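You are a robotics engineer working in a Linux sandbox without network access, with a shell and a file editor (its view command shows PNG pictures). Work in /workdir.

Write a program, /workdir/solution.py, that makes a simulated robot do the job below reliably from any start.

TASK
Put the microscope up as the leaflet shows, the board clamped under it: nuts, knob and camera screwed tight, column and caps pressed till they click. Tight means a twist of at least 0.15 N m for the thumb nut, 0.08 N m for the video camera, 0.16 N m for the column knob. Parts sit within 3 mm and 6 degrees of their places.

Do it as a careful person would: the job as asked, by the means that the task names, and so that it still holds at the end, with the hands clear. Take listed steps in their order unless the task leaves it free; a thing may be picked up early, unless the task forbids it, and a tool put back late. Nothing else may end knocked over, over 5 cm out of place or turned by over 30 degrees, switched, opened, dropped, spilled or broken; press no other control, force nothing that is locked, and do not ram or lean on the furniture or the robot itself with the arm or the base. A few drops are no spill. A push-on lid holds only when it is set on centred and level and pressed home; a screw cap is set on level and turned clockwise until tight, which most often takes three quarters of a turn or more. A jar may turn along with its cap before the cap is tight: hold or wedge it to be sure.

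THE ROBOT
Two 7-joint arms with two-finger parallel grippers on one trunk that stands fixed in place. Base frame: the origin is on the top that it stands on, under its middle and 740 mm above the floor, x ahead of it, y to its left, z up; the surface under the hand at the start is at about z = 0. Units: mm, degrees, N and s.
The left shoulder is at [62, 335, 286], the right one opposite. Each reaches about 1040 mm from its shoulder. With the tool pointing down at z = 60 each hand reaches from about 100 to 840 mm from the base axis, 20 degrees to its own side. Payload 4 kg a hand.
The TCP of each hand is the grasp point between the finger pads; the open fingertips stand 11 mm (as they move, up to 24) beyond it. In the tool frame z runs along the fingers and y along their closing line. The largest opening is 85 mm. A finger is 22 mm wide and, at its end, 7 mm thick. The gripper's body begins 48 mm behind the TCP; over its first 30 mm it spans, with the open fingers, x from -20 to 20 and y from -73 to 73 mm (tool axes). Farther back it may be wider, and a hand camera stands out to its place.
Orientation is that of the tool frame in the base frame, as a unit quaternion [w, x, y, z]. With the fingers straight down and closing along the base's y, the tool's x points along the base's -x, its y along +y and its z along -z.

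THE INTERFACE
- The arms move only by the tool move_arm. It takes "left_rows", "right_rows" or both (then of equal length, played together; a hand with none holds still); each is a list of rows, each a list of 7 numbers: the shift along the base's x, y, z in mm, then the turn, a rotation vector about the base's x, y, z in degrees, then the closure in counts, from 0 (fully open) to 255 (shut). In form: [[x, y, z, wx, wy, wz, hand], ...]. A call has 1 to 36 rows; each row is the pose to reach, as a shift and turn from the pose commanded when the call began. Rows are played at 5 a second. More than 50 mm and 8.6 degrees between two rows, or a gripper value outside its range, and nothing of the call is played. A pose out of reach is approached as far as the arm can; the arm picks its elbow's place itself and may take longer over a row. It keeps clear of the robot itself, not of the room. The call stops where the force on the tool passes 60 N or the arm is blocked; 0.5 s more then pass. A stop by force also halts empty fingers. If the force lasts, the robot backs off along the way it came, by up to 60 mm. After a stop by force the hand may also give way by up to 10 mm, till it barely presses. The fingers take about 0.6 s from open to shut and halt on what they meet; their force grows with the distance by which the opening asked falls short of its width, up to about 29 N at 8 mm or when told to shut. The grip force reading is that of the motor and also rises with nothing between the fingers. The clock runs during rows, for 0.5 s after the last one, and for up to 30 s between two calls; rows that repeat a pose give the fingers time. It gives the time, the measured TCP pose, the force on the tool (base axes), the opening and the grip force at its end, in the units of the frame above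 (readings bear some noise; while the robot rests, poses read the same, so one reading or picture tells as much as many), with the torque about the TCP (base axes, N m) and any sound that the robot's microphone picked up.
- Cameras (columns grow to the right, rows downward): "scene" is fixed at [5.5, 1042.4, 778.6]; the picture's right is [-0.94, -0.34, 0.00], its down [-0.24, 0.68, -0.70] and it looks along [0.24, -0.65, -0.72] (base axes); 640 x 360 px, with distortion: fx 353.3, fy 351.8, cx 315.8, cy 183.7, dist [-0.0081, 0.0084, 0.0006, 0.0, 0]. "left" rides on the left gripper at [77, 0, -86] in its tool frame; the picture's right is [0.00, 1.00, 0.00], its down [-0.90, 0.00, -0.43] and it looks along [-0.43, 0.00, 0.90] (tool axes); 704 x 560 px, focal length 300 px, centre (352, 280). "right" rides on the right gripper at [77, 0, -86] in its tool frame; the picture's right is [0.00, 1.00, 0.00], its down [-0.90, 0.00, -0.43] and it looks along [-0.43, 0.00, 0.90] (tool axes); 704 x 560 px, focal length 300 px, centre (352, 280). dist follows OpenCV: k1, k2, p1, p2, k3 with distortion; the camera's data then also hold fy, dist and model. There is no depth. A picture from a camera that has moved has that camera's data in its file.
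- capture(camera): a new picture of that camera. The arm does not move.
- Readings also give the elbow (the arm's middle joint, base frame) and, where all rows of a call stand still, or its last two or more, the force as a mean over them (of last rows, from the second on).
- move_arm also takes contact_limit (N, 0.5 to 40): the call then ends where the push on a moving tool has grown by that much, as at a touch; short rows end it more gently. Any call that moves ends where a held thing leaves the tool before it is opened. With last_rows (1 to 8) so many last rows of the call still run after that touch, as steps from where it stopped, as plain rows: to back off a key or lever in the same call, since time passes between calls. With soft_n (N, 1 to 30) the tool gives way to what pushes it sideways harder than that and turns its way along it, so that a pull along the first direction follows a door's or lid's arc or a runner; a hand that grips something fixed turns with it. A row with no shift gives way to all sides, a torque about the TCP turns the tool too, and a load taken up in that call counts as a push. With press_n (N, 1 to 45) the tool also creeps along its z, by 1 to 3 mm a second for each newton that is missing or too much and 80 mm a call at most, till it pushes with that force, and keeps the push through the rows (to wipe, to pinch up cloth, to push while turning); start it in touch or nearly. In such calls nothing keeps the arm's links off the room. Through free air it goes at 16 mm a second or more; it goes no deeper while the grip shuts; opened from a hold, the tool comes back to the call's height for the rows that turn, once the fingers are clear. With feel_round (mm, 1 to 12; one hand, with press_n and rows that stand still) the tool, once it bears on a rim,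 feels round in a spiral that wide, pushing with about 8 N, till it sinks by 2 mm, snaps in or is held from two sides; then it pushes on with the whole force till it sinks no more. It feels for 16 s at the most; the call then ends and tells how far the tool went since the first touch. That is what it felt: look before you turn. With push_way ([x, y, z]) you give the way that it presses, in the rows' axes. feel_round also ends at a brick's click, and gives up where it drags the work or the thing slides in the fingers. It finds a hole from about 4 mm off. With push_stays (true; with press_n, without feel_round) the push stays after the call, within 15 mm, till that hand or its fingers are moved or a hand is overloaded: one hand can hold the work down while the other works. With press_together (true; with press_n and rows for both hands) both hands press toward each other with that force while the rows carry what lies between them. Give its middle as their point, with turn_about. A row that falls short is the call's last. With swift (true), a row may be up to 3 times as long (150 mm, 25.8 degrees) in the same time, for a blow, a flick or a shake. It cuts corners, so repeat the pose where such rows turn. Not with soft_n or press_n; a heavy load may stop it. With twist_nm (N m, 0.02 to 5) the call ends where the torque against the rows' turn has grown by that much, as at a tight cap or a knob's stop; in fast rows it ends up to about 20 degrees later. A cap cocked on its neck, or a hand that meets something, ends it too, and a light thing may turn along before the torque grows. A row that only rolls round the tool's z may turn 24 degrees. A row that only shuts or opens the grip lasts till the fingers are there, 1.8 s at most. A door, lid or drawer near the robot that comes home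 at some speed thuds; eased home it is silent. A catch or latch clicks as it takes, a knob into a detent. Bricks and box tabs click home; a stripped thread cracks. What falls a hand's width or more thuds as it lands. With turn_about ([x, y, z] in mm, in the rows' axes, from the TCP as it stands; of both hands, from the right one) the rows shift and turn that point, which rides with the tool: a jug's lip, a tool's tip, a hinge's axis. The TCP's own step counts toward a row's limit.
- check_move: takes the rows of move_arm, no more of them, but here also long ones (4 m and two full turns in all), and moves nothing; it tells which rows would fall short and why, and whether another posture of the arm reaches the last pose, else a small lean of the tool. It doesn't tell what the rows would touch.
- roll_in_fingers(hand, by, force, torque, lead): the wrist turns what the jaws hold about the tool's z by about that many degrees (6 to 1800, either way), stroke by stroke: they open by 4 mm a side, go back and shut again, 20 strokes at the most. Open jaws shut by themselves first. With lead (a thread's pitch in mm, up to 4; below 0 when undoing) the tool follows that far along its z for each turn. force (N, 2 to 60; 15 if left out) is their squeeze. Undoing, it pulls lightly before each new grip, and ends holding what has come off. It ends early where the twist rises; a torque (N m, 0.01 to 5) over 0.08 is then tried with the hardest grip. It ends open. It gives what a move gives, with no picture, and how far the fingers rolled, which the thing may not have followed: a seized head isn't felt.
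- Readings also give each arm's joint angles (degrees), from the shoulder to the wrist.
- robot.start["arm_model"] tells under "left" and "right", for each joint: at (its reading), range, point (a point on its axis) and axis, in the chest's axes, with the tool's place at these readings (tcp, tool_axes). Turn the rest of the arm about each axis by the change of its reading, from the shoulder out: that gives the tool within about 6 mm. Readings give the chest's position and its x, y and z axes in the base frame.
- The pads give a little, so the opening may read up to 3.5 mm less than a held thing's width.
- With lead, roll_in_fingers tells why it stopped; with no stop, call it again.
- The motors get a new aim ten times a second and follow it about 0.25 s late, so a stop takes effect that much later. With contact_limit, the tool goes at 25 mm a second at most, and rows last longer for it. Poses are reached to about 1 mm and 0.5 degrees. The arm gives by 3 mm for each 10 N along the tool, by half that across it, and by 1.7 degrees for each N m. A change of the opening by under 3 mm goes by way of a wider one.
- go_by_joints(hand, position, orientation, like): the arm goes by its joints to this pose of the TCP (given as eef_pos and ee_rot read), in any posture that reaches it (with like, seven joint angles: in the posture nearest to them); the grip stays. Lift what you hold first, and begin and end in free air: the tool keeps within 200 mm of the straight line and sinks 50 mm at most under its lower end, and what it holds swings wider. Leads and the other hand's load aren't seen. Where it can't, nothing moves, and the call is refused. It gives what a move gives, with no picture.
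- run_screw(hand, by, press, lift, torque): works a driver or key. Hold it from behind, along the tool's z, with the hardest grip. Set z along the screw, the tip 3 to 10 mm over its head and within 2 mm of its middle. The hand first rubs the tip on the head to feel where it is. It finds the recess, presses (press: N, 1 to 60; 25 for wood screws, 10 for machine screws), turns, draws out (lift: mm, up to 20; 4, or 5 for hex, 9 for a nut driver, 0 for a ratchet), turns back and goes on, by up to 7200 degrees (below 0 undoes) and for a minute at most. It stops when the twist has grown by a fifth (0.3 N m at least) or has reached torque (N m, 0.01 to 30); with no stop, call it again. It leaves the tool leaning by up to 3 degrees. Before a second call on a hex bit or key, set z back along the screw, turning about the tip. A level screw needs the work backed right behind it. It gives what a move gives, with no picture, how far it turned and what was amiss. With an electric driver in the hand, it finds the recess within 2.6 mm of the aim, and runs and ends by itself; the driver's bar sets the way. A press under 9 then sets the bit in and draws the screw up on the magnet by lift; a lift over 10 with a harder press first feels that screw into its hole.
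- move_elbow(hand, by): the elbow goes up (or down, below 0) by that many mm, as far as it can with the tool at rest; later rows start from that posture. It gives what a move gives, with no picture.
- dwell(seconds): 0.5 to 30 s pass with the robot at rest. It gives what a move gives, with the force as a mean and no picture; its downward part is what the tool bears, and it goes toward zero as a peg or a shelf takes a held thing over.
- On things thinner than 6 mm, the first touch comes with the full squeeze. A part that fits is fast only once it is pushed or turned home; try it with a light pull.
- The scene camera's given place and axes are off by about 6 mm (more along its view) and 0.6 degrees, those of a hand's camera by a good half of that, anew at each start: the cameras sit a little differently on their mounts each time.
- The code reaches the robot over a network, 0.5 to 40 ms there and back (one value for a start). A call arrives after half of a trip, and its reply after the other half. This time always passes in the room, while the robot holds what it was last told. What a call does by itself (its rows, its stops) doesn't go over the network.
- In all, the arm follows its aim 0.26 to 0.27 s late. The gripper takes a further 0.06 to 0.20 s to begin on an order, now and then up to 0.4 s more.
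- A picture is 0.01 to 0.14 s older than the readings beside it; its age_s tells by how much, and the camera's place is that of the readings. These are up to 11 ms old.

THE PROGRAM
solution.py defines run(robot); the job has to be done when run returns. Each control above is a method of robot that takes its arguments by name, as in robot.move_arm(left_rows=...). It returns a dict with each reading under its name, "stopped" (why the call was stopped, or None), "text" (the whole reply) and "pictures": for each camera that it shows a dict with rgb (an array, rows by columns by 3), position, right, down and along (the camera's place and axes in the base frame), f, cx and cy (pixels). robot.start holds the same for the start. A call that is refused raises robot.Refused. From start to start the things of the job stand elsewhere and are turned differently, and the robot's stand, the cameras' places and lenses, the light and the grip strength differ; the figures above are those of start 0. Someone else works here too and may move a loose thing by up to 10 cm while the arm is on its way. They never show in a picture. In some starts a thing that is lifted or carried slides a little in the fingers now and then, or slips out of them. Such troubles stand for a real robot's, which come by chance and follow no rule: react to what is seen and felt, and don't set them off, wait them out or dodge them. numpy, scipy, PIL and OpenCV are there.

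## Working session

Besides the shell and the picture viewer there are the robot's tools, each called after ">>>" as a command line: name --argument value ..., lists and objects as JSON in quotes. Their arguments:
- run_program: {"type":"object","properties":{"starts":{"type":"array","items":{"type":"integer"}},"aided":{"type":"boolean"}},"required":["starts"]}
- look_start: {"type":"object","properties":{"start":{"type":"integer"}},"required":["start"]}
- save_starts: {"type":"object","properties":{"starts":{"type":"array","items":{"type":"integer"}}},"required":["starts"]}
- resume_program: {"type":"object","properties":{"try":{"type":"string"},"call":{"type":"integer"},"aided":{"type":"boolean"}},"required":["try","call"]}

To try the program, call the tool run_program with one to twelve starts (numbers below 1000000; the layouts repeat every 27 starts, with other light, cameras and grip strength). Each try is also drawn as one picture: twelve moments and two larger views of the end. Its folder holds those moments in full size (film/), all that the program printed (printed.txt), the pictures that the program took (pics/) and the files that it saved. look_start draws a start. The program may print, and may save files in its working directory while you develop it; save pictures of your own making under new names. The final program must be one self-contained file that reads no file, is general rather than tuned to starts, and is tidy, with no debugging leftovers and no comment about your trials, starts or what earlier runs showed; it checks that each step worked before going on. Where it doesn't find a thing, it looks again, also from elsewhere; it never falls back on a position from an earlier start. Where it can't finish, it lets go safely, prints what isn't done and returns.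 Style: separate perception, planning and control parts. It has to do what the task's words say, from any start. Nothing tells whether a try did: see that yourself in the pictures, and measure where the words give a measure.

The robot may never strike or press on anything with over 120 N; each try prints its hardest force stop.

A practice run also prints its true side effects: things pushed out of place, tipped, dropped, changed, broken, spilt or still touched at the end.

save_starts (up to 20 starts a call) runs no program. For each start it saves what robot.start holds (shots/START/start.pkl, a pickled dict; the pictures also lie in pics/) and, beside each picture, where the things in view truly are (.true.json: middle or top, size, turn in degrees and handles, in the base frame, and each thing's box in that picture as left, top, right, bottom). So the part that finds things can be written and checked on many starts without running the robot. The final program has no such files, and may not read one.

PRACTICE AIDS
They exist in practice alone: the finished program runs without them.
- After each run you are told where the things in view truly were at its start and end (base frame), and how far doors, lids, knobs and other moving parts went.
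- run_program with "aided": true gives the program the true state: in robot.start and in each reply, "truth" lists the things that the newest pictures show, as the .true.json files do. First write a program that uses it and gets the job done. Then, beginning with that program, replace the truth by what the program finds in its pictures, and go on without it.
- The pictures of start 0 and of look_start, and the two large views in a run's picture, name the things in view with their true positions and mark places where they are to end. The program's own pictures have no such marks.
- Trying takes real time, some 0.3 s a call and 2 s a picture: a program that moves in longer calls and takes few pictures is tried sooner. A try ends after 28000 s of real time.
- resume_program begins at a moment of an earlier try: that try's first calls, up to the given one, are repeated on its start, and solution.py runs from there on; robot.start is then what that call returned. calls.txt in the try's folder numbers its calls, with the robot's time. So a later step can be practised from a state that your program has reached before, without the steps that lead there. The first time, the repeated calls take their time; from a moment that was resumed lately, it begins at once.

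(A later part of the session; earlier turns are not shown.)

```bash
cd /workdir && cat src/40_control.py src/45_skills.py
```

```text
# ======================================================================================
# Control
# ======================================================================================

TOUCH = 3.5                 # N, the push that counts as a touch
CREEP, WALK = 1.2, 4.0      # mm in a row
FEELING = 8.0               # N, the push while a part feels for its hole
SEATED = 2.0                # a part that stops within this of its place has arrived
REBOUND = 10.0              # how far the hand swings back after a stop by twist
SHUT = 255


class Trouble(Exception):
    """Something went wrong that a new try may mend."""


class Refusal(Trouble):
    """The robot wouldn't make a move."""


class NoWay(Trouble):
    """A step can't be done as things stand."""


class Moved(Trouble):
    """Something has to be planned anew, as it stands differently than it was seen."""


class DeadEnd(Exception):
    """The job can't be finished."""


class Lost(Trouble):
    """A part isn't where it was thought to be."""

    def __init__(self, part, message):
        super().__init__(message)
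        self.part = part


class Arm:
    """One arm and its gripper. Every motion is reckoned from the pose that was last read."""

    def __init__(self, robot, hand):
        self.robot, self.hand, self.closure = robot, hand, 0
        self.part, self.grasp, self.clicked = None, None, False
        self.note(robot.start)

    def note(self, reply):
        read = {name: np.array(reply[f"{self.hand}_{name}"], float)
                for name in ("eef_pos", "ee_rot", "joint angles", "force", "opening")}
        self.pose = shift(*read["eef_pos"])
        self.pose[:3, :3] = Rotation.from_quat(np.roll(read["ee_rot"], -1)).as_matrix()
        self.joints, self.force = read["joint angles"], read["force"]
        self.opening = float(np.clip(read["opening"], 0, WIDE_OPEN))
        self.stopped, self.heard = reply.get("stopped") or "", str(reply.get("heard") or "")

    def call(self, control, **arguments):
        try:
            self.note(control(**arguments))
        except self.robot.Refused as refusal:
            raise Refusal(f"a move of the {self.hand} arm was refused: {refusal}") from None
        if "snap" in self.heard or "click" in self.heard or "pop" in self.heard:
            self.clicked = not self.heard.rstrip("']. ").endswith("pop")
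        if self.part:
            self.part.pose = self.pose @ inverse(self.grasp.tool)
            if self.opening < 0.4 * self.grasp.width:
                part, self.part = self.part, None
                raise Lost(part, f"the {part.kind.name} slipped out of the fingers")

    def play(self, targets, **options):
        """Moves through tool poses, one for each row."""
        targets = np.array(targets)
        rows = np.c_[targets[:, :3, 3] - self.pose[:3, 3], turn_vector(targets @ inverse(self.pose))]
        rows = [[*row, self.closure] for row in rows.round(3).tolist()]
        self.call(self.robot.move_arm, **{f"{self.hand}_rows": rows}, **options)

    def toward(self, target, share):
        """The pose that lies a share of the straight way to a target."""
        way, swing = (target - self.pose)[:3, 3], turn_vector(target @ inverse(self.pose))
        return shift(*share * way) @ turned_about(self.pose[:3, 3], share * swing) @ self.pose

    def glide(self, target, pace=20.0, **options):
        """Moves in a straight line, by about so many mm in a row."""
        distance, angle = gap(self.pose, target)
        count = int(np.clip(np.ceil(max(distance / pace, angle / 6.0)), 1, 36))
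        self.play([self.toward(target, (row + 1) / count) for row in range(count)], **options)

    def rise(self, by, pace=20.0, **options):
        self.glide(shift(z=by) @ self.pose, pace, **options)

    def settle(self, target, within=0.35):
        """Takes out what the joints' friction has left of the way to a pose."""
        for leeway in np.linspace(within, 2 * within, 8):
            if length((target - self.pose)[:3, 3] * (1, 1, 0.4)) < leeway > gap(self.pose, target)[1]:
                return
            self.play([self.toward(target, 0.65)])

    def follow(self, route):
        """Goes by the joints from posture to posture; whether it got to the last."""
        for joints in route:
            tool, start = chain(self.hand, joints)[2], self.pose
            orientation = np.roll(Rotation.from_matrix(tool[:3, :3]).as_quat(), 1)
            try:
                self.call(self.robot.go_by_joints, hand=self.hand, like=joints.tolist(),
                          position=tool[:3, 3].tolist(), orientation=orientation.tolist())
            except Refusal:
                self.glide(shift(*30 * unit(SHOULDER[self.hand] + 400 * Z - start[:3, 3])) @ start,
                           WALK, contact_limit=2 * TOUCH)
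                return False
            if self.stopped:
                self.glide(self.toward(start, min(1.0, 30 / max(gap(self.pose, start)[0], 1))))
                return False
        return True

    def swing(self, axis, angle, sink=0.0, **options):
        """Turns anticlockwise round the z axis of a frame; gives the angle that was reached."""
        start = inverse(axis) @ self.pose
        shares = np.linspace(0, 1, int(abs(angle) / 8.4) + 2)[1:]
        self.play([axis @ shift(z=-sink * share) @ spin(angle * share) @ start for share in shares],
                  **options)
        return heading((inverse(axis) @ self.pose @ inverse(start))[:3, 0])

    def press(self, force, rows=6, **options):
        self.play([self.pose] * rows, **pressing(force), **options)

    def ease(self):
        """Takes a push off, so that the hand doesn't spring forward as it opens."""
        self.press(1.0)

    def open_to(self, opening):
        self.part, self.closure = None, int(np.clip(3 * (WIDE_OPEN - opening), 0, SHUT))
        self.play([self.pose])

    def shut_on(self, width):
        """Shuts the fingers; whether they hold something of that width."""
        self.closure = SHUT
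        self.play([self.pose])
        if self.opening > width + 1:
            self.play([self.pose] * 3)
        return -5.0 < self.opening - width < 2.5


def pressing(force):
    return {"press_n": force, "push_way": [0, 0, -1]} if force else {}


class Body:
    """Both arms and the cameras, and the room that they move in. One arm works at a time."""

    def __init__(self, robot):
        self.robot = robot
        self.arms = {hand: Arm(robot, hand) for hand in HANDS}
        self.cameras = {name: Camera() for name in ("scene", *HANDS)}
        self.first_views = [self.view_of(name, picture)
                            for name, picture in robot.start["pictures"].items()]
        self.room = Room(Table(self.first_views), [Thing(ROBOT_STAND, np.eye(4))])

    def view_of(self, name, picture):
        camera = self.cameras[name]
        view = view_without_robot(picture, camera, self.arms.values(), self.arms.get(name))
        if camera.table_colour is None:
            camera.table_colour = table_colour_in([view])
        view.find_table()
        return view

    def look(self, arm):
        return self.view_of(arm.hand, self.robot.capture(camera=arm.hand)["pictures"][arm.hand])

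    def obstacles(self, arm):
        return Obstacles(self.room, arm.hand, self.arms[OTHER[arm.hand]].joints, [arm.part])

    def travel(self, arm, joints):
        """Goes to a posture, by other routes if one fails; whether it got there."""
        load, obstacles = NO_LOAD, self.obstacles(arm)
        if arm.part:
            points = carry(inverse(arm.grasp.tool), arm.part.kind.skin[0])
            load = np.insert(points[thinned(points, 12.0)], 3, 8.0, axis=1)
        for skipped in (0, 4, 8):
            route = Router(obstacles, arm.joints, joints, arm.opening, load).route(skipped)
            if route is not None and arm.follow(route):
                return True
        return False

    def go(self, arm, tool, like):
        """Brings the tool to a pose, in the posture nearest to the given one."""
        if not self.travel(arm, posture(arm.hand, tool, is_flipped(like))):
            raise Trouble(f"the {arm.hand} arm has no clear way")

    def stand_off(self, arm, tool, stance):
        """Brings the empty hand before a pose, its fingers wide open if there is room for that."""
        tool = tool @ shift(z=-STAND_OFF)
        roomy = self.obstacles(arm).room_for_hand(np.array([arm.pose, tool]), WIDE_OPEN).min() > 6
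        arm.open_to(WIDE_OPEN if roomy else min(arm.opening, stance.opening))
        self.go(arm, tool, stance.joints)

    def has_room(self, arm, joints):
        """Which of some postures an arm can take with ample room round it."""
        room = Obstacles(self.room, arm.hand, without=[arm.part]).room_for_arm(joints, WIDE_OPEN)
        return (room > 16) & (slack(joints).min(-1) > 0)

    def visit(self, arm, joints):
        """Goes to a posture if there is room for it; whether it did."""
        return self.has_room(arm, joints[None])[0] and self.travel(arm, joints)

    def is_parked(self, arm):
        return length(chain(arm.hand, PARKED)[2][:, :3, 3] - arm.pose[:3, 3]).min() < 20

    def park(self, arm):
        if not (self.is_parked(arm) or any(self.visit(arm, joints) for joints in PARKED)):
            raise Trouble(f"the {arm.hand} arm can't get out of the way")

    def use(self, hand):
        self.park(self.arms[OTHER[hand]])
        return self.arms[hand]

    def tolls(self):
        """The cost of using each hand."""
        return {hand: 0.5 * self.is_parked(arm) + 6.0 * (not self.cameras[hand].calibrated)
                for hand, arm in self.arms.items()}


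def close_in(arm, tool, width):
    """Moves the open fingers round a part and shuts them; whether they have hold of it."""
    arm.glide(tool @ shift(z=-STAND_OFF + 8))
    arm.glide(tool @ shift(z=-4), WALK, contact_limit=TOUCH)
    if not arm.stopped:
        arm.settle(tool @ shift(z=-4), 0.5)
        arm.glide(tool, CREEP, contact_limit=TOUCH)
    return gap(arm.pose, tool)[0] < 2.5 and arm.shut_on(width)


def withdraw(arm, opening):
    """Lets go and draws the fingers back along their length."""
    arm.open_to(opening)
    arm.glide(arm.pose @ shift(z=-STAND_OFF), 8.0)


def lift_out(arm, travel):
    """Lifts what the hand holds clear of its berth."""
    top = shift(z=travel + HOVER) @ arm.pose
    for _ in range(3):
        arm.glide(top, WALK, contact_limit=9.0)
        if not arm.stopped:
            return
    raise Trouble(f"the {arm.part.kind.name} doesn't come free")


def lower_into(arm, seat, travel, feel):
    """Lowers the tool to its seat, giving way sideways. Gives the height at which it ends.

    With feel, a part that bears on a rim is rubbed round on it to find the hole."""
    def height():
        return arm.pose[2, 3] - seat[2, 3]

    arm.glide(shift(z=travel + 20) @ seat)
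    arm.glide(shift(z=travel + 5) @ seat, WALK, contact_limit=TOUCH)
    if not arm.stopped:
        arm.settle(shift(z=travel + 5) @ seat)
    hanging, tries = arm.force, 8
    for level, pace in ((travel - 6, CREEP), (6, WALK), (-6, CREEP)):
        while height() > level + 2 and tries:
            give = np.clip(0.15 * (arm.force - hanging)[:2], -1, 1) * bool(arm.stopped)
            before = height()
            arm.glide(shift(*give, level - before) @ arm.pose, CREEP if arm.stopped else pace,
                      contact_limit=TOUCH)
            tries -= 1
            if arm.clicked or arm.stopped and (height() < SEATED or not feel):
                return height()
            if arm.stopped and before - height() < 1:
                on_rim = height() > max(travel - 16, travel / 2)
                arm.press(FEELING, **{"feel_round": 4} if on_rim else {})
                arm.ease()
                if arm.clicked or height() < SEATED or before - height() < 1.5:
                    return height()
    return height()


def press_home(arm):
    """Presses harder and harder until the part clicks; whether it did."""
    for force in (16.0, 24.0, 34.0):
        if not arm.clicked:
            arm.press(force, 8)
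    return arm.clicked


def holds_fast(arm):
    """Whether what the fingers hold stands a light pull."""
    seat = arm.pose
    arm.rise(4.0, 0.6, contact_limit=TOUCH + 1)
    fast = bool(arm.stopped)
    arm.glide(seat, CREEP)
    return fast


def start_thread(arm, axis, stroke, thread):
    """Turns a part on to its thread. Gives the turns made, or zero if it hasn't caught."""
    turned = -arm.swing(axis, -stroke, twist_nm=thread.twist_after(0), **pressing(4.0))
    arm.ease()
    return turned / 360 if turned > stroke / 2 and (thread.press or holds_fast(arm)) else 0.0


def screw_down(arm, axis, tool, stance, width, thread, turns):
    """Turns a part on, stroke by stroke, until it has stood the twist twice in a row.

    Gives whether it did, and the turns that the part has made in all."""
    most, stops, push = max(turns, thread.turns) + 2, 0, pressing(thread.press)
    while stops < 2 and turns < most and arm.shut_on(width):
        if thread.press:
            arm.press(thread.press)
        stroke = stance.stroke / (2 if stops else 1)
        turns -= arm.swing(axis, -stroke, thread.depth_after(stroke / 360),
                           twist_nm=thread.twist_after(turns), **push) / 360
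        stops = stops + 1 if "torque" in arm.stopped else 0
        if stops == 2:
            arm.swing(axis, -REBOUND, **push)
        elif arm.stopped and not stops:
            most = turns
        if thread.press:
            arm.ease()
        arm.open_to(stance.opening)
        start = shift(z=-thread.depth_after(turns)) @ tool
        arm.swing(axis, heading((start @ inverse(arm.pose))[:3, 0]), arm.pose[2, 3] - start[2, 3])
        arm.settle(start, 0.6)
    return stops == 2 and turns > thread.turns - 1.2, turns


def let_down(arm):
    """Lowers what the hand holds until it touches something, and lets go."""
    for _ in range(5):
        arm.rise(-100.0, WALK, contact_limit=TOUCH)
        if arm.stopped:
            break
    withdraw(arm, arm.opening + 16)
```

```bash
cd /workdir && cat src/50_job.py; cat dev/trace.py dev/ed.py
```

```text
# ======================================================================================
# The job
# ======================================================================================

TRIES_PER_STEP = 14


class Scout:
    """Takes the hand cameras round the table to learn where things are."""

    def __init__(self, body):
        self.body, self.room = body, body.room

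    def view_from(self, hand, joints):
        """A view from a posture, or None if that isn't over the table or has no room."""
        if self.room.table.depth_of(chain(hand, joints)[2][:3, 3]) < -40:
            return None
        arm = self.body.use(hand)
        return self.body.look(arm) if self.body.visit(arm, joints) else None

    def survey(self):
        """Finds the table, the kit on it and whatever else stands there."""
        body, room, views = self.body, self.room, []
        for arm in body.arms.values():
            arm.rise(max(0.0, LOOKING_HEIGHT - arm.pose[2, 3]))
        for offset in (0.0, 0.5):
            for hand in ("right", "left"):
                for joints in survey_postures(hand, offset):
                    views += filter(None, [self.view_from(hand, joints)])
                    room.table = Table(body.first_views + views)
            things = find_kit(views, room.table)
            kinds = [thing.kind for thing in things]
            if all(kinds.count(kind) == count for kind, count in LAID_OUT.items() if kind is not LEAFLET):
                break
        for thing in things:
            room.things += [Thing(kind, thing.pose @ place)
                            for kind, place in COMES_WITH.get(thing.kind, [(thing.kind, np.eye(4))])]
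        room.clutter, room.surveyed = find_clutter(views, room.table, room.things), True

    def views_round(self, place, height, hands):
        """Views of a place from up to four sides, taken with the tool about so high above it."""
        postures = {hand: postures_round(hand, place, height) for hand in hands}
        postures = {hand: [side[self.body.has_room(self.body.arms[hand], side)] for side in sides]
                    for hand, sides in postures.items()}
        hand = max(hands, key=lambda hand: sum(map(len, postures[hand])) / 8 - self.body.tolls()[hand])
        arm = self.body.use(hand)
        return [self.body.look(arm) for side in postures[hand]
                if any(self.body.travel(arm, joints) for joints in side[:3])]

    def sweeps(self, near, hands):
        """Sets of views, each with a place that it shows: first round one, then ever farther off."""
        yield self.views_round(near * (1, 1, 0), LOOKING_HEIGHT - 40, hands), near
        stops = [(hand, joints) for hand in hands for offset in (0.0, 0.5)
                 for joints in survey_postures(hand, offset)]
        places = np.array([chain(*stop)[2][:3, 3] for stop in stops])
        left = [k for k in np.argsort(length(places - near)) if self.room.table.depth_of(places[k]) > -40]
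        while left:
            own = [k for k in left if stops[k][0] == stops[left[0]][0]]
            group = sorted(own, key=lambda k: length(places[k] - places[own[0]]))[:4]
            left = [k for k in left if k not in group]
            yield list(filter(None, [self.view_from(*stops[k]) for k in group])), places[group].mean(0)

    def seek_foot(self, near, hand):
        for views, _ in self.sweeps(near, [hand]):
            for foot, mark in Finder(views, self.room.table).find(FOOT, 1, []) if views else ():
                if mark > CONVINCING:
                    return foot
        raise DeadEnd("the foot isn't to be found")

    def seek(self, kind, near, guesses):
        """Looks for a part that has gone astray, and makes sure of it from close by."""
        hands = [hand for hand in HANDS if self.body.cameras[hand].calibrated] or HANDS
        table, others, checked = self.room.table, self.room.things, []
        for views, place in self.sweeps(near, hands):
            for rough, mark in find_fallen(kind, views, table, others, place, guesses) if views else ():
                if mark < CHANCE or any(length(rough.centre - spot) < 50 for spot in checked):
                    continue
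                checked.append(rough.centre)
                close = self.views_round(rough.centre, 90 + kind.radius, hands) or views
                for thing, mark in find_fallen(kind, close, table, others, rough.centre, [rough.pose])[:1]:
                    if mark > RECOGNISED:
                        return thing
        return None


class Job:
    """Fits the parts one by one and mends what goes wrong on the way."""

    def __init__(self, robot):
        self.body = Body(robot)
        self.room, self.scout = self.body.room, Scout(self.body)
        self.assembly = None
        self.done = []
        self.last_seen = {}     # for each kind, where a part of it went astray
        self.turns = {}         # for each step, how far its part has been screwed on
        self.aim = None         # the tool pose that was last aimed for

    def carry_out(self):
        self.begin()
        for phase in PHASES:
            self.work_through(phase)

    def begin(self):
        self.scout.survey()
        feet = [thing for thing in self.room.things if thing.kind is FOOT]
        if not feet:
            raise Trouble("the foot isn't to be found")
        self.assembly = Assembly(feet[0])

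    def work_through(self, steps):
        """Does the steps of one phase; one that is barred for now is put off."""
        barred = 0
        for tries_left in range(TRIES_PER_STEP * len(steps), -1, -1):
            steps = [step for step in steps if step not in self.done]
            if not steps:
                return
            if not tries_left or barred > len(steps):
                raise DeadEnd(f"the {steps[0].name} couldn't be fitted")
            try:
                self.advance(steps[0])
                barred = 0
            except Trouble as trouble:
                print(f"{steps[0].name}: {trouble}")
                self.recover(trouble)
                if isinstance(trouble, NoWay):
                    barred += 1
                    steps.append(steps.pop(0))

    def advance(self, step):
        """Does a step, or at least brings its part to where the next try can do it."""
        goal, fitted = self.assembly.berth_for(step), self.assembly.parts
        parts = [] if step in fitted else self.loose(goal)
        for part in parts:
            if is_at(part, goal.pose) and not (step.clicks or step.thread):
                fitted[step], part.pose = part, goal.pose
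        if step not in fitted:
            transfer = plan_transfer(self.room, self.body.tolls(), parts, goal)
            if not transfer:
                self.forget(parts[-1])
                raise NoWay("no hand can bring the part to its place")
            self.place(self.take(transfer), transfer.goal)
        if step in fitted:
            if step.thread:
                self.tighten(fitted[step], goal)
            self.done.append(step)
            self.room.mishaps.clear()
            print(f"{step.name}: done")

    def forget(self, part):
        self.room.things.remove(part)
        self.last_seen[part.kind] = part.centre

    def loose(self, berth):
        """The parts for a berth that aren't fitted yet; seeks one if one is missing."""
        kind = berth.kind
        if sum(thing.kind is kind for thing in self.room.things) < LAID_OUT.get(kind, 1):
            near = self.last_seen.get(kind, self.assembly.foot.centre)
            on_its_way = [shift(z=rise) @ berth.pose for rise in np.arange(0, berth.travel + 5, 10)]
            self.room.things += filter(None, [self.scout.seek(kind, near, on_its_way)])
        parts = [thing for thing in self.room.besides(*self.assembly.things) if thing.kind is kind]
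        if not parts:
            raise DeadEnd(f"the {kind.name} isn't to be found")
        return parts

    def take(self, transfer):
        """Picks a part up; gives the arm that holds it."""
        part, grasp, stance = transfer.part, transfer.grasp, transfer.take
        arm, hold, expected = self.body.use(transfer.hand), stance.likeness @ grasp.tool, part.pose
        self.aim = part.pose @ hold
        self.body.stand_off(arm, self.aim, stance)
        if not find_again(part, self.body.look(arm), self.room.table, self.room.besides(part)):
            raise Lost(part, "the part is no longer where it was seen")
        if max(gap(part.pose, expected)) > 8:
            raise Moved("the part lies differently than it was seen")
        arm.open_to(stance.opening)
        if not close_in(arm, part.pose @ hold, grasp.width):
            withdraw(arm, stance.opening)
            raise Trouble("the fingers didn't get hold of the part")
        off = inverse(part.pose @ hold) @ arm.pose
        hold = hold @ shift(off[0, 3], 0, off[2, 3]) @ spin(turn_vector(off)[1], 1)
        arm.part, arm.grasp = part, Grasp(hold, grasp.width)
        lift_out(arm, transfer.source.travel)
        return arm

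    def check_grasp(self, arm):
        """Measures how the part sits in the fingers, twice if it has slid. Gives the last view."""
        for last in (False, True):
            view, expected = self.body.look(arm), arm.part.pose
            seen = find_held(arm.part, view, arm.pose, arm.opening)
            if last or seen and max(gap(arm.part.pose, expected)) < 6:
                arm.grasp = Grasp(inverse(arm.part.pose) @ arm.pose, arm.grasp.width)
                return view
            arm.rise(40.0, WALK, contact_limit=TOUCH)

    def hover(self, arm, berth):
        """Holds the part over a berth and measures both. Gives the stance and the part's goal."""
        for _ in range(4):
            approach = Approach(self.body.obstacles(arm), berth, leeway=LEAST_ROOM)
            stance = approach.stance(arm.grasp, is_flipped(arm.joints))
            if not stance:
                raise Trouble("the part can't be put in its place as it is held")
            self.aim = berth.pose @ stance.likeness @ arm.grasp.tool
            self.body.go(arm, shift(z=berth.travel + HOVER) @ self.aim, stance.joints)
            view = self.check_grasp(arm)
            if berth.host in self.assembly.things and not self.assembly.measure(view, self.room):
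                self.find_assembly(arm)
            elif max(gap(self.aim, berth.pose @ stance.likeness @ arm.grasp.tool)) < 6:
                return stance, self.assembly.exact(berth, view, self.room.things) @ stance.likeness
        raise Trouble("the part and its place can't be brought in line")

    def find_assembly(self, arm):
        self.assembly.move_to(self.scout.seek_foot(self.assembly.foot.centre, arm.hand).pose)

    def place(self, arm, berth):
        """Puts the held part into a berth, lets go and checks that it sits there."""
        part, step = arm.part, berth.step
        for _ in range(3):
            stance, goal = self.hover(arm, berth)
            if self.insert(arm, berth, stance, goal):
                break
            lift_out(arm, max(0.0, goal[2, 3] + berth.travel - part.pose[2, 3]))
        else:
            raise Trouble("the part doesn't go into its place")
        withdraw(arm, stance.opening)
        if not step:
            part.pose = goal
            return
        view = self.body.look(arm)
        self.assembly.measure(view, self.room)
        goal = self.assembly.exact(berth, view, self.room.things) @ stance.likeness
        if not sits_at(part, goal, view, self.room.besides(part)) and not (step.clicks or step.thread):
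            raise Trouble("the part doesn't sit in its place")
        part.pose = berth.pose
        self.assembly.parts[step] = part

    def insert(self, arm, berth, stance, goal):
        """Lowers the held part to its goal and fastens it as far as one grasp can."""
        arm.clicked = False
        height = lower_into(arm, goal @ arm.grasp.tool, berth.travel, feel=bool(berth.host))
        if berth.thread:
            self.turns[berth.step] = start_thread(arm, goal, stance.stroke, berth.thread)
            return self.turns[berth.step] > 0
        arrived = height < max(SEATED, berth.travel / 2) or not berth.host
        if arrived and berth.step and berth.step.clicks:
            arrived = press_home(arm)
        arm.ease()
        return arrived

    def tighten(self, part, berth):
        """Screws down a part that has been started on its thread."""
        transfer = Planner(self.room, self.body.tolls(), part).transfer(berth, berth, 2 * DEAR)
        if not transfer:
            raise NoWay("no hand can turn the part")
        arm, stance, width = self.body.use(transfer.hand), transfer.take, transfer.grasp.width
        hold = stance.likeness @ transfer.grasp.tool
        self.aim = berth.pose @ hold
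        self.body.stand_off(arm, self.aim, stance)
        view = self.body.look(arm)
        if not self.assembly.measure(view, self.room):
            self.find_assembly(arm)
            raise Trouble("the microscope wasn't where it was seen")
        if max(gap(berth.pose @ hold, self.aim)) > 8:
            raise Moved("the microscope stands differently than it was seen")
        axis, step, thread = self.assembly.exact(berth, view, self.room.things), berth.step, berth.thread
        arm.open_to(stance.opening)
        tight = False
        if close_in(arm, shift(z=-thread.depth_after(self.turns[step])) @ axis @ hold, width):
            tight, self.turns[step] = screw_down(arm, axis, axis @ hold, stance, width, thread,
                                                 self.turns[step])
            fast = tight or arm.shut_on(width) and (thread.press or holds_fast(arm))
        else:
            fast = arm.opening > width / 2
        withdraw(arm, stance.opening)
        if not fast:
            del self.assembly.parts[step]
            raise Lost(part, "the part has come off its thread")
        part.pose = berth.pose @ shift(z=-thread.depth_after(self.turns[step]))
        if not tight:
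            raise Trouble("the part didn't get tight")

    def recover(self, trouble):
        """Gets the hands empty and the picture of the room right after a trouble."""
        if isinstance(trouble, Lost):
            self.forget(trouble.part)
        elif not isinstance(trouble, (Moved, NoWay)) and self.aim is not None:
            self.room.mishaps.append(self.aim)
        for arm in self.body.arms.values():
            try:
                if arm.part:
                    self.set_down(arm)
            except Lost as lost:
                self.forget(lost.part)
            if arm.closure == SHUT:
                arm.rise(HOVER, WALK)
                arm.open_to(arm.grasp.width if arm.grasp else WIDE_OPEN)

    def set_down(self, arm):
        """Leaves the held part at a free place; if it can't rest there, just as it is held."""
        part, planner = arm.part, Planner(self.room, {}, arm.part)
        berths = (berth for berth in planner.stopovers
                  if planner.approach(arm.hand, berth).stance(arm.grasp, is_flipped(arm.joints)))
        for berth in itertools.islice(berths, 3):
            try:
                return self.place(arm, berth)
            except Trouble as trouble:
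                if not arm.part:
                    raise Lost(part, str(trouble)) from None
        for spot in planner.free_spots(3):
            tool = shift(*spot + (part.kind.radius + HOVER) * Z - part.centre) @ arm.pose
            if self.body.visit(arm, posture(arm.hand, tool, is_flipped(arm.joints))):
                break
        let_down(arm)
        return self.forget(part)

    def finish(self):
        for arm in self.body.arms.values():
            self.body.park(arm)


def run(robot):
    job = Job(robot)
    for stage in (job.carry_out, job.finish):
        try:
            stage()
        except (Trouble, DeadEnd) as trouble:
            print(f"Giving up: {trouble}.")
    missing = [step.name for phase in PHASES for step in phase if step not in job.done]
    print(f"Not done: {', '.join(missing)}." if missing else "The microscope is put up.")


import pickle,sys,time,os,copyreg,traceback,io
np.set_printoptions(precision=1,suppress=True,linewidth=200)
_NAMED={**{k:v for k,v in list(globals().items()) if isinstance(v,Kind)},**{'S_'+s.name:s for p in PHASES for s in p},**{c.__name__:c for c in (Thing,Room,Table,Camera,Assembly,Berth,Grasp,Stance)}}
_IDS={id(v):k for k,v in _NAMED.items()}
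class _P(pickle.Pickler):
    def persistent_id(s,o): return ('view',o.number) if isinstance(o,View) else _IDS.get(id(o))
class _U(pickle.Unpickler):
    def persistent_load(s,k): return s.view(k[1]) if isinstance(k,tuple) else _NAMED[k]
def _dump(o,f):
    with open(f,'wb') as h: _P(h).dump(o)
def _delta(a,b): d=inverse(a)@b;return np.r_[d[:3,3],turn_vector(d)]
def _wrap(owner,name,fn):
    get=owner.get if isinstance(owner,dict) else lambda n:getattr(owner,n)
    old=get(name);new=lambda *a,**k:fn(old,*a,**k)
    owner.__setitem__(name,new) if isinstance(owner,dict) else setattr(owner,name,new)
class _Robot:
    def __init__(s,r): s.r=r;s.start=r.start;s.Refused=r.Refused;s.n=0;s.t=0;s.truth=None
    def __getattr__(s,name):
        def f(**k):
            try: o=getattr(s.r,name)(**k)
            except s.Refused as e: print('  REFUSED',name,np.array(k.get('like',0)),e);raise
            s.n+=1
            if o.get('truth') and name=='capture': s.truth=o['truth']
            if name!='capture':
                h=k.get('hand') or ('left' if 'left_rows' in k else 'right');s.t=o['time_s'];rows=k.get(h+'_rows')
                print('   #%d %.0f %s'%(s.n,s.t,h[0]),(str(len(rows))+'x'+str(np.array(rows[-1])).replace('  ',' ').replace('  ',' ')) if rows else 'J',' '.join('%s=%s'%(a[:5],b) for a,b in k.items() if np.isscalar(b) and a!='hand'),'->',np.array(o[h+'_eef_pos']),'F',np.array(o[h+'_force']),'Tz %.2f op %.1f g%.0f q3 %.0f'%(o[h+'_torque'][2],o[h+'_opening'],o[h+'_grip_force'],o[h+'_joint angles'][2]),('TOUCH' if 'as much as was asked' in (o.get('stopped') or '') else 'TWIST' if 'torque grew' in (o.get('stopped') or '') else (o.get('stopped') or '')[:150].split('hand): ')[-1][:60]),repr(o['heard']) if o.get('heard') else '')
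            return o
        return f
def _install(R):
    os.makedirs('rec',exist_ok=True);G=globals();count=[0]
    def view_of(old,body,name,p):
        v=old(body,name,p);count[0]+=1;v.number=count[0]
        q=dict(p,rgb=cv2.imencode('.png',np.asarray(p['rgb']))[1])
        _dump((name,q,{h:(a.joints,a.pose,a.opening) for h,a in body.arms.items()},body.cameras[name],R.truth),'rec/v%d.pkl'%v.number);return v
    _wrap(Body,'view_of',view_of)
    def saved(name,idx):
        def f(old,*a):
            _dump(a,'rec/%s%d.pkl'%(name,a[idx].number));t=a[0].foot if name=='measure' else a[0];p=a[1] if name=='sits' else t.pose;r=old(*a)
            print('  ',name,'v%d'%a[idx].number,t.kind.name,r,'marks',' '.join('%.2f'%m for m in marks),'delta',_delta(p,t.pose));marks.clear();return r
        return f
    marks=[];tried=[]
    _wrap(G,'mark_in',lambda old,*a:(marks.append(old(*a)),marks[-1])[1])
    _wrap(G,'find_again',saved('again',1));_wrap(G,'find_held',saved('held',1));_wrap(G,'sits_at',saved('sits',2));_wrap(Assembly,'measure',saved('measure',1))
    def exact(old,A,b,v,s):
        r=old(A,b,v,s)
        if b.host and b.host is not A.foot: print('   exact',b.host.kind.name,_delta(b.pose,r))
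        return r
    _wrap(Assembly,'exact',exact)
    def lower(old,arm,*a,**kw):
        k=arm.part.kind.name;r=old(arm,*a,**kw);print('   lowered',k,'to %.1f'%r,'side',(arm.pose-a[0])[:2,3]);return r
    _wrap(G,'lower_into',lower)
    def plan(old,room,hands,parts,goal,*a):
        t=time.process_time();tr=old(room,hands,parts,goal,*a)
        if tr: print('  PLAN',goal.step.name,'' if tr.goal is goal else 'VIA '+str(tr.goal.pose[:3,3]),tr.hand,'cost %.1f w %.0f'%(tr.cost,tr.grasp.width),'z',(tr.grasp.tool[:3,2]*100).round(),'tip',carry(tr.grasp.tool,(0,0,fingertip(tr.grasp.width))),'from',tr.part.centre,'%.0fs'%(time.process_time()-t))
        return tr
    _wrap(G,'plan_transfer',plan)
    def advance(old,job,step):
        print('== %s call %d t %.0f cpu %.0f'%(step.name,R.n,R.t,time.process_time()))
        _dump((job.room,job.assembly,job.done,job.last_seen,job.body.cameras,{h:a.closure for h,a in job.body.arms.items()}),'rec/state%d.pkl'%R.n)
        tried.append(step)
        if step.name==STOP_AT or R.t>TMAX or time.process_time()>600 or tried.count(step)>7: raise SystemExit
        return old(job,step)
    _wrap(Job,'advance',advance)
    def fallen(old,kind,views,*a):
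        _dump((kind,views)+a,'rec/fallen%d.pkl'%views[-1].number);t=time.process_time();r=old(kind,views,*a);print('   fallen v%d x%d'%(views[-1].number,len(views)),*['%.2f %s %s;'%(m,t.centre.round(),(10*t.pose[2,:3]).round()) for t,m in r[:2]],'%.0fs'%(time.process_time()-t));marks.clear();return r
    _wrap(G,'find_fallen',fallen)
    if DROP:
        rng=np.random.default_rng(int(abs(R.start['left_eef_pos'][0])*10));dropped=set()
        def drop(arm):
            if arm.part and arm.part.kind not in dropped and rng.random()<DROP:
                dropped.add(arm.part.kind);print('  DROP',arm.part.kind.name,arm.part.centre)
                R.move_arm(**{arm.hand+'_rows':[[0]*6+[int(max(0,3*(85-arm.opening-10)))]]});arm.play([arm.pose]);arm.play([arm.pose]*2)
        _wrap(Arm,'follow',lambda old,arm,route:all(old(arm,[j]) and not drop(arm) for j in route))
    def seek(old,s,kind,near,*a):
        r=old(s,kind,near,*a);print('  SEEK',kind.name,near,'v%d'%count[0],r and (r.centre,r.pose[2,:3]));return r
    _wrap(Scout,'seek',seek)
    if RESUME:
        def begin(old,job):
            room,job.assembly,job.done,job.last_seen,job.body.cameras,cl=_U(open(RESUME,'rb')).load();vars(job.room).update(vars(room))
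            for t in job.room.things:
                if t.kind.reversible and t.pose[2,2]<-.9: t.pose=t.pose@shift(z=24)@spin(180,0)
            for h in cl: job.body.arms[h].closure=cl[h]
        _wrap(Job,'begin',begin)
_run=run
def run(robot):
    out=sys.stdout;sys.stdout=open('log.txt','w',buffering=1);R=_Robot(robot);_install(R)
    try: _run(R)
    except SystemExit: pass
    except Exception: traceback.print_exc(file=sys.stdout)
    print('END t %.0f cpu %.0f mb %d'%(R.t,time.process_time(),__import__('resource').getrusage(0).ru_maxrss/1024));sys.stdout=out;print(*[l[:40].strip() for l in open('log.txt').readlines()[-2:]])
def sub(p,old,new):
    import glob
    p=glob.glob('/workdir/src/'+p+'*')[0] if p[0].isdigit() else '/workdir/'+p
    s=open(p).read()
    if isinstance(old,tuple):
        i=s.index(old[0]);j=s.index(old[1],i) if old[1] else len(s);s=s[:i]+new+s[j:]
    else:
        assert s.count(old)==1,(s.count(old),old);s=s.replace(old,new)
    open(p,'w').write(s)
```

```bash
cd /workdir && grep -h REFUSED runs/030_start*/log.txt | cut -c1-260 | sort | uniq -c | sort -rn | head -20; cat dev/lib.py | head -80; cat tr sm lg ctx
```

```text
      6   REFUSED go_by_joints [103.6  51.5   0.   72.   29.9  78.7  46.1] it found no way there; nothing moved
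      6   REFUSED go_by_joints [103.6  51.4   0.   72.3  29.9  78.4  46.1] it found no way there; nothing moved
      6   REFUSED go_by_joints [103.6  51.4   0.   72.3  29.8  78.2  46.2] it found no way there; nothing moved
      6   REFUSED go_by_joints [103.6  51.3   0.   72.5  30.   78.1  46.1] it found no way there; nothing moved
      6   REFUSED go_by_joints [103.6  51.2   0.   72.5  29.8  78.   46.3] it found no way there; nothing moved
      1   REFUSED go_by_joints [-62.8  62.6   0.   45.    3.6  74.4  57.1] it found no way there; nothing moved
      1   REFUSED go_by_joints [-62.5  51.    0.   36.3   1.5  93.7  56.2] it found no way there; nothing moved
      1   REFUSED go_by_joints [-62.1  44.8   0.   48.9 -17.1 116.9 -31. ] it found no way there; nothing moved
      1   REFUSED go_by_joints [ 74.3  53.3   0.   23.6  14.8  98.1 110. ] it found no way there; nothing moved
      1   REFUSED go_by_joints [ 74.2  61.8   0.   17.1  14.8  96.1 109.6] it found no way there; nothing moved
import glob,pickle,time,sys,os,json
for _f in sorted(glob.glob('/workdir/src/[0-9]*.py')): exec(compile(open(_f).read(),_f,'exec'))
np.set_printoptions(precision=2,suppress=True,linewidth=170)
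def tile(ims,cols):
    H=max(i.shape[0] for i in ims);W=max(i.shape[1] for i in ims)
    ims=[np.pad(i,((0,H-i.shape[0]),(0,W-i.shape[1]),(0,0))) for i in ims]
    while len(ims)%cols: ims.append(ims[0]*0)
    return np.vstack([np.hstack(ims[i:i+cols]) for i in range(0,len(ims),cols)])
class FakeArm:
    def __init__(s,h,t): s.hand=h;s.joints,s.pose,s.opening=t
def recfile(s): return sorted(glob.glob(f'/workdir/runs/*_start{s}/rec.pkl'))[-1]
def load_rec(s,tags=('start','survey','end')):
    cams={n:Camera() for n in('scene',*HANDS)};views=[]
    for n,p,tag,st in pickle.load(open(recfile(s),'rb')):
        if tag not in tags: continue
        p=dict(p,rgb=cv2.imdecode(p['rgb'],1));arms={h:FakeArm(h,t) for h,t in st.items()}
        v=view_without_robot(p,cams[n],arms.values(),arms.get(n));v.name=n;v.tag=tag
        if cams[n].table_colour is None: cams[n].table_colour=table_colour_in([v])
        v.find_table();views.append(v)
    return views,cams
def masked(v,f=.4):
    im=v.rgb[:,:,::-1].copy();im[v.table,1]=200;im[v.free==0]//=2
    return cv2.resize(im,None,fx=f,fy=f,interpolation=cv2.INTER_AREA)
def save(im,n='a'): cv2.imwrite(f'/workdir/view/{n}.png',im)
KN={'microscope foot':FOOT,'small screen':FULL_RACK,**{k.name:k for k in LAID_OUT}}
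def true_things(s):
    out={}
    for f in glob.glob(f'/workdir/shots/{s%27}/pics/*.true.json'):
        d=json.load(open(f))
        for t in (d['things'] if 'things' in d else d['truth']):
            if t['name'] in KN: out[t['name'],tuple(t['centre'])]=t
    return [truth_thing(t) for t in out.values()]
def truth_thing(t):
    k=KN[t['name']];c=(SCREEN if k is FULL_RACK else k).corners;m=(c.min(0)+c.max(0))/2
    return Thing(k,shift(*t['centre'][:2],k.found_at)@spin(t['yaw'])@shift(-m[0],-m[1]))
def draw(v,things,im=None,col=(0,255,0)):
    im=v.rgb[:,:,::-1].copy() if im is None else im
    for t in things:
        for q in v.project(outline([t],v,(),2)[0]): im[int(q[1]+.5),int(q[0]+.5)]=col
    return im
def crop(v,t,size=200,things=None,label='',r=None):
    c=v.project(t.centre);r=r or max(20,1.5*t.kind.radius*300/max(50,carry(inverse(v.pose),t.centre)[2]));k=size/2/r
    M=np.array([[k,0,size/2-k*c[0]],[0,k,size/2-k*c[1]]]);im=cv2.warpAffine(v.rgb[:,:,::-1].copy(),M,(size,size),flags=cv2.INTER_CUBIC)
    im=(255*(im/255.)**.7).astype(np.uint8)
    for u in ([t] if things is None else things):
        for q in v.project(outline([u],v,(),(3+3*(size>=500))/k)[0])@M[:,:2].T+M[:,2]: cv2.circle(im,(int(q[0]+.5),int(q[1]+.5)),int(size>=500),(255,0,255),-1)
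    cv2.putText(im,label,(2,12),0,.4,(0,255,255),1);return im
def load_found(s,views=True):
    T,E,tb,cl=pickle.load(open(f'/workdir/dev/found/{s}.pkl','rb'));table=Table.__new__(Table);vars(table).update(tb);V=None;table.clutter=cl
    if views:
        V,c=load_rec(s);V=[v for v in V if v.name!='scene']
        for h in HANDS: c[h].error=E[h];c[h].calibrated=True
        for v in V: v.apply_calibration()
    return [Thing(KN[n],p) for n,p in T],V,table
def plan_view(T,tb,cl,k=.3):
    im=np.zeros((int(1300*k),int(2400*k),3),np.uint8);f=lambda P:(np.clip((1000-P[:,0])*k,0,im.shape[0]-1).astype(int),np.clip((1300-P[:,1])*k,0,im.shape[1]-1).astype(int))
    im[f(cl)]=np.c_[cl[:,2]*0+90,np.clip(cl[:,2]*3,0,255),np.clip(cl[:,2]*3-255,0,255)];im=cv2.dilate(im,np.ones((3,3)))
    for t in T: im[f(t.points)]=255
    c=np.array([[tb.low[0],tb.low[1]],[tb.low[0],tb.high[1]],[tb.high[0],tb.high[1]],[tb.high[0],tb.low[1]]])@tb.axes.T
    cv2.polylines(im,[np.array(f(c)[::-1]).T.astype(np.int32)],True,(0,0,255));return im
exec(open('/workdir/dev/trace.py').read().split('def _wrap')[0]);np.set_printoptions(precision=2)
class Run:
    def __init__(s,name): s.d=glob.glob(f'/workdir/runs/{name}')[0]+'/rec/';s.cache={}
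    def load(s,f):
        u=_U(open(s.d+f+'.pkl','rb'));u.view=s.view;return u.load()
    def view(s,n,cam=None):
        name,p,st,c,truth=s.load(f'v{n}');arms={h:FakeArm(h,t) for h,t in st.items()}
        v=view_without_robot(dict(p,rgb=cv2.imdecode(p['rgb'],1)),cam[name] if cam else c,arms.values(),arms.get(name))
        if v.camera.table_colour is None: v.camera.table_colour=table_colour_in([v])
        v.find_table();v.truth=truth;v.name=name;v.number=n;v.arm=arms.get(name);return v
    def states(s): return sorted(int(f.split('state')[-1][:-4]) for f in glob.glob(s.d+'state*'))
    def state(s,k): r=s.load('state%d'%s.states()[k]);vars(r[0]).setdefault('mishaps',[]);return r
def rect(v,T,x0,x1,y0,y1,s,g=5):
    xs,ys=np.meshgrid(np.arange(x0,x1,1/s),np.arange(y1,y0,-1/s));u=v.project(carry(T,np.c_[xs.ravel(),ys.ravel(),0*xs.ravel()])).reshape(*xs.shape,2).astype(np.float32)
    im=cv2.remap(v.rgb[:,:,::-1].copy(),u,None,cv2.INTER_CUBIC)
    for a in range(-(-x0//g)*g,x1,g):
        for b in range(-(-y0//g)*g,y1,g): cv2.circle(im,(int((a-x0)*s),int((y1-b)*s)),1 if a and b else 2,(0,255,0),-1)
        if a%(2*g)==0: cv2.putText(im,str(a),(int((a-x0)*s)-8,10),0,.35,(0,0,255))
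    return im
def step_named(n): return [s for p in PHASES for s in p if s.name==n][0]
#!/bin/bash
# troubles of a batch
for d in /workdir/runs/$1_start${2:-*}; do echo "${d##*_}: $(grep -v -E "^ |^==|: done|^Not done|^END|^The micro" $d/log.txt | uniq -c | sed 's/^ *1 //; s/^ *//' | cut -c1-90 | tr '\n' '|')"; done
#!/bin/bash
# sm run [from-step-regex]
grep -v "^   #" /workdir/runs/$1*/log.txt | awk -v p="${2:-.}" '$0~p{f=1} f' | sed 's/  */ /g; s/\[ /[/g; s/ \]/]/g; s/\. / /g; s/\.\]/]/g; s/-0 /0 /g' | cut -c1-150
#!/bin/bash
# lg run from to
awk -v a=$2 -v b=$3 '/^   #/{n=substr($1,2)+0} n>=a&&n<=b' /workdir/runs/$1*/log.txt | sed 's/  */ /g; s/\[ /[/g; s/ \]/]/g; s/\. / /g; s/\.\]/]/g; s/-0 /0 /g' | cut -c1-${4:-190}
#!/bin/bash
# ctx run regex before after [width]
grep -m${6:-1} -B$3 -A$4 "$2" /workdir/runs/$1/log.txt | sed 's/  */ /g; s/\[ /[/g; s/ \]/]/g; s/\. / /g; s/\.\]/]/g; s/-0 /0 /g' | cut -c1-${5:-150}
```

```bash
cd /workdir && ./ctx 030_start109 "== video camera" 0 40 190 | head -70
```

```text
== video camera call 857 t 1568 cpu 56
 PLAN video camera left cost 3.9 w 41 z [-57 0 -82] tip [-5.7 0 16.3] from [161 346.1 20.4] 0s
 #858 1570 l 1x[0 0 0 0 0 0 0] -> [311.6 703.7 201.5] F [-0.4 -0.7 -0.1] Tz -0.04 op 85.5 g0 q3 3 
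 #859 1571 l J -> [312.9 703.3 250.2] F [0.3 0.2 -0.2] Tz 0.01 op 85.5 g0 q3 3 
 #860 1574 l J -> [208 346.2 249.8] F [-0.2 0.4 -0.2] Tz 0.01 op 85.5 g0 q3 -1 
 #861 1576 l J -> [208.4 348 91.7] F [0.9 0.8 -0.5] Tz 0.03 op 85.5 g0 q3 -1 
 again v77 video camera True marks 0.59 delta [-3.6 1.8 0 0 0 0]
 #863 1578 l 1x[0 0 0 0 0 0 83] -> [208.4 348 91.8] F [-0.8 0.8 -0.2] Tz 0.00 op 57.4 g0 q3 -1 
 #864 1578 l 1x[-8.9 0.5 -6.4 0.1 -0.2 -0.1 83] -> [199 349.1 85.9] F [0.4 0.7 -0.1] Tz 0.03 op 57.4 g0 q3 -1 
 #865 1582 l 15x[-32.7 -2.9 -48.1 0 -0.1 -0.2 83] conta=3.5 -> [165.8 345.1 37.2] F [0.4 -0.3 0.4] Tz -0.02 op 57.4 g0 q3 0 
 #866 1583 l 1x[0.3 0.7 0.4 -0.2 0 0 83] -> [166.6 346.2 37.5] F [0.1 -0.7 0.6] Tz -0.02 op 57.4 g0 q3 0 
 #867 1584 l 4x[-2.6 -0.1 -2.9 -0.3 0.2 -0.1 83] conta=3.5 -> [163.6 345.9 35] F [-0.5 -0.1 -0.7] Tz -0.01 op 57.4 g0 q3 0 
 #868 1585 l 1x[0 0 0 0 0 0 255] -> [163.8 345.9 35.1] F [0 0.2 1] Tz 0.02 op 41.5 g31 q3 0 
 #869 1588 l 12x[0 0 45 0 0 0 255] conta=9.0 -> [164.2 346.1 80] F [0.8 0.4 -0.8] Tz -0.01 op 41.5 g31 q3 -1 
 #870 1591 l J -> [164.9 344.9 250] F [0 -0.1 -1] Tz 0.01 op 41.5 g31 q3 -1 
 #871 1594 l J -> [298.9 691.3 249.9] F [-0.5 0.4 -0.9] Tz 0.00 op 41.5 g31 q3 2 
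 #872 1595 l J -> [298.2 691.4 226.8] F [0.5 0 -0.9] Tz 0.02 op 41.5 g31 q3 2 
 held v78 video camera True marks 0.67 0.67 0.67 0.53 delta [0.1 -0.1 -0.7 0.2 -0.2 -0]
 measure v78 foot True marks 0.67 0.05 0.06 delta [-0.2 -0.8 0 0 0 -0]
 exact zoom lens [-0.1 -0.4 0 0 -0.1 0]
 #874 1597 l 2x[-1 1.2 -21.3 0.2 -0.1 -0.1 255] -> [297 692.6 204.8] F [0.3 1.5 -0.7] Tz -0.03 op 41.5 g31 q3 2 
 #875 1598 l 4x[0.2 0 -14.3 0.1 0 0.1 255] conta=3.5 -> [296.4 693.1 191.4] F [-0.7 0.9 -1.8] Tz -0.01 op 41.5 g31 q3 3 
 #876 1599 l 1x[0.5 -0.3 -0.6 0 -0.1 0 255] -> [298.4 693 191.3] F [0.4 -0.3 -0.3] Tz 0.02 op 41.5 g31 q3 3 
 #877 1600 l 1x[-0.8 -0.3 -0.5 -0.2 -0.2 0.1 255] -> [297.1 692 190.2] F [-0.7 -0.1 -0.4] Tz 0.02 op 41.5 g31 q3 3 
 #878 1601 l 1x[0 0.4 0.2 0 0 0.1 255] -> [297 692.1 190.5] F [0.3 0.4 -0.8] Tz 0.00 op 41.5 g31 q3 3 
 #879 1601 l 1x[0.1 0.3 0 0 0 0.1 255] -> [297.9 692.7 190.3] F [0.2 0.4 -1.3] Tz 0.00 op 41.5 g31 q3 3 
 #880 1602 l 1x[-0.5 -0.1 0.1 0 0 0.1 255] -> [296.9 691.7 189.8] F [-0.1 0.9 -0.1] Tz -0.03 op 41.5 g31 q3 3 
 #881 1603 l 1x[0.2 0.6 0.5 0.1 0 -0.3 255] -> [297.3 693.4 190.7] F [-0.1 0.2 -1.2] Tz -0.01 op 41.5 g31 q3 3 
 #882 1604 l 1x[-0.1 -0.5 -0.1 0 0 0.1 255] -> [296.5 692.5 190] F [-0.2 0.1 -0.8] Tz -0.04 op 41.5 g31 q3 3 
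 #883 1604 l 1x[0.4 0.1 0.3 0 0 0.1 255] -> [297.3 693.3 191.1] F [0 0.8 -1] Tz 0.01 op 41.5 g31 q3 3 
 #884 1607 l 10x[0 0 -11.6 0 0 0 255] conta=3.5 -> [297.4 693 183.9] F [-0.8 -1.8 0.3] Tz -0.01 op 41.5 g30 q3 3 TOUCH 
 lowered video camera to -0.1 side [0.2 0.4]
 #885 1611 l 17x[9.8 -8.8 0 -0.2 0.2 -140 255] twist=0.14400000000000002 press=4.0 -> [307.4 683.8 183.7] F [-0.2 -0.6 0.3] Tz 0.01 op 41.5 g31 q3 -16 
 #886 1612 l 6x[0 0 0 0 0 0 255] press=1.0 -> [307.4 683.6 183.8] F [-0.2 -0.4 -0.6] Tz 0.00 op 41.5 g31 q3 -16 
 #887 1613 l 1x[0 0 0 0 0 0 83] -> [307.4 683.6 183] F [-0.1 0.4 0.5] Tz 0.00 op 57.5 g0 q3 -16 
 #888 1616 l 9x[37.7 -13.6 57.4 0 0 0 83] -> [345.3 670.4 240.4] F [0.5 -0.2 -0.5] Tz 0.00 op 57.5 g0 q3 -16 
 measure v79 foot True marks 0.66 0.04 delta [1 1.5 0 0 0 -0.4]
 exact zoom lens [-0.4 -0.7 0 0 0 -0]
 sits v79 video camera False marks 0.00 0.01 delta [0 0 0 0 0 -0]
 #890 1617 l 1x[0 0 0 0 0 0 0] -> [345.5 670.3 240.8] F [0.3 0.9 -0.2] Tz 0.04 op 85.2 g0 q3 -16 
 #891 1620 l J -> [300.5 684.7 250.9] F [-0.4 -0.1 -0.7] Tz -0.03 op 85.2 g0 q3 -1 
```

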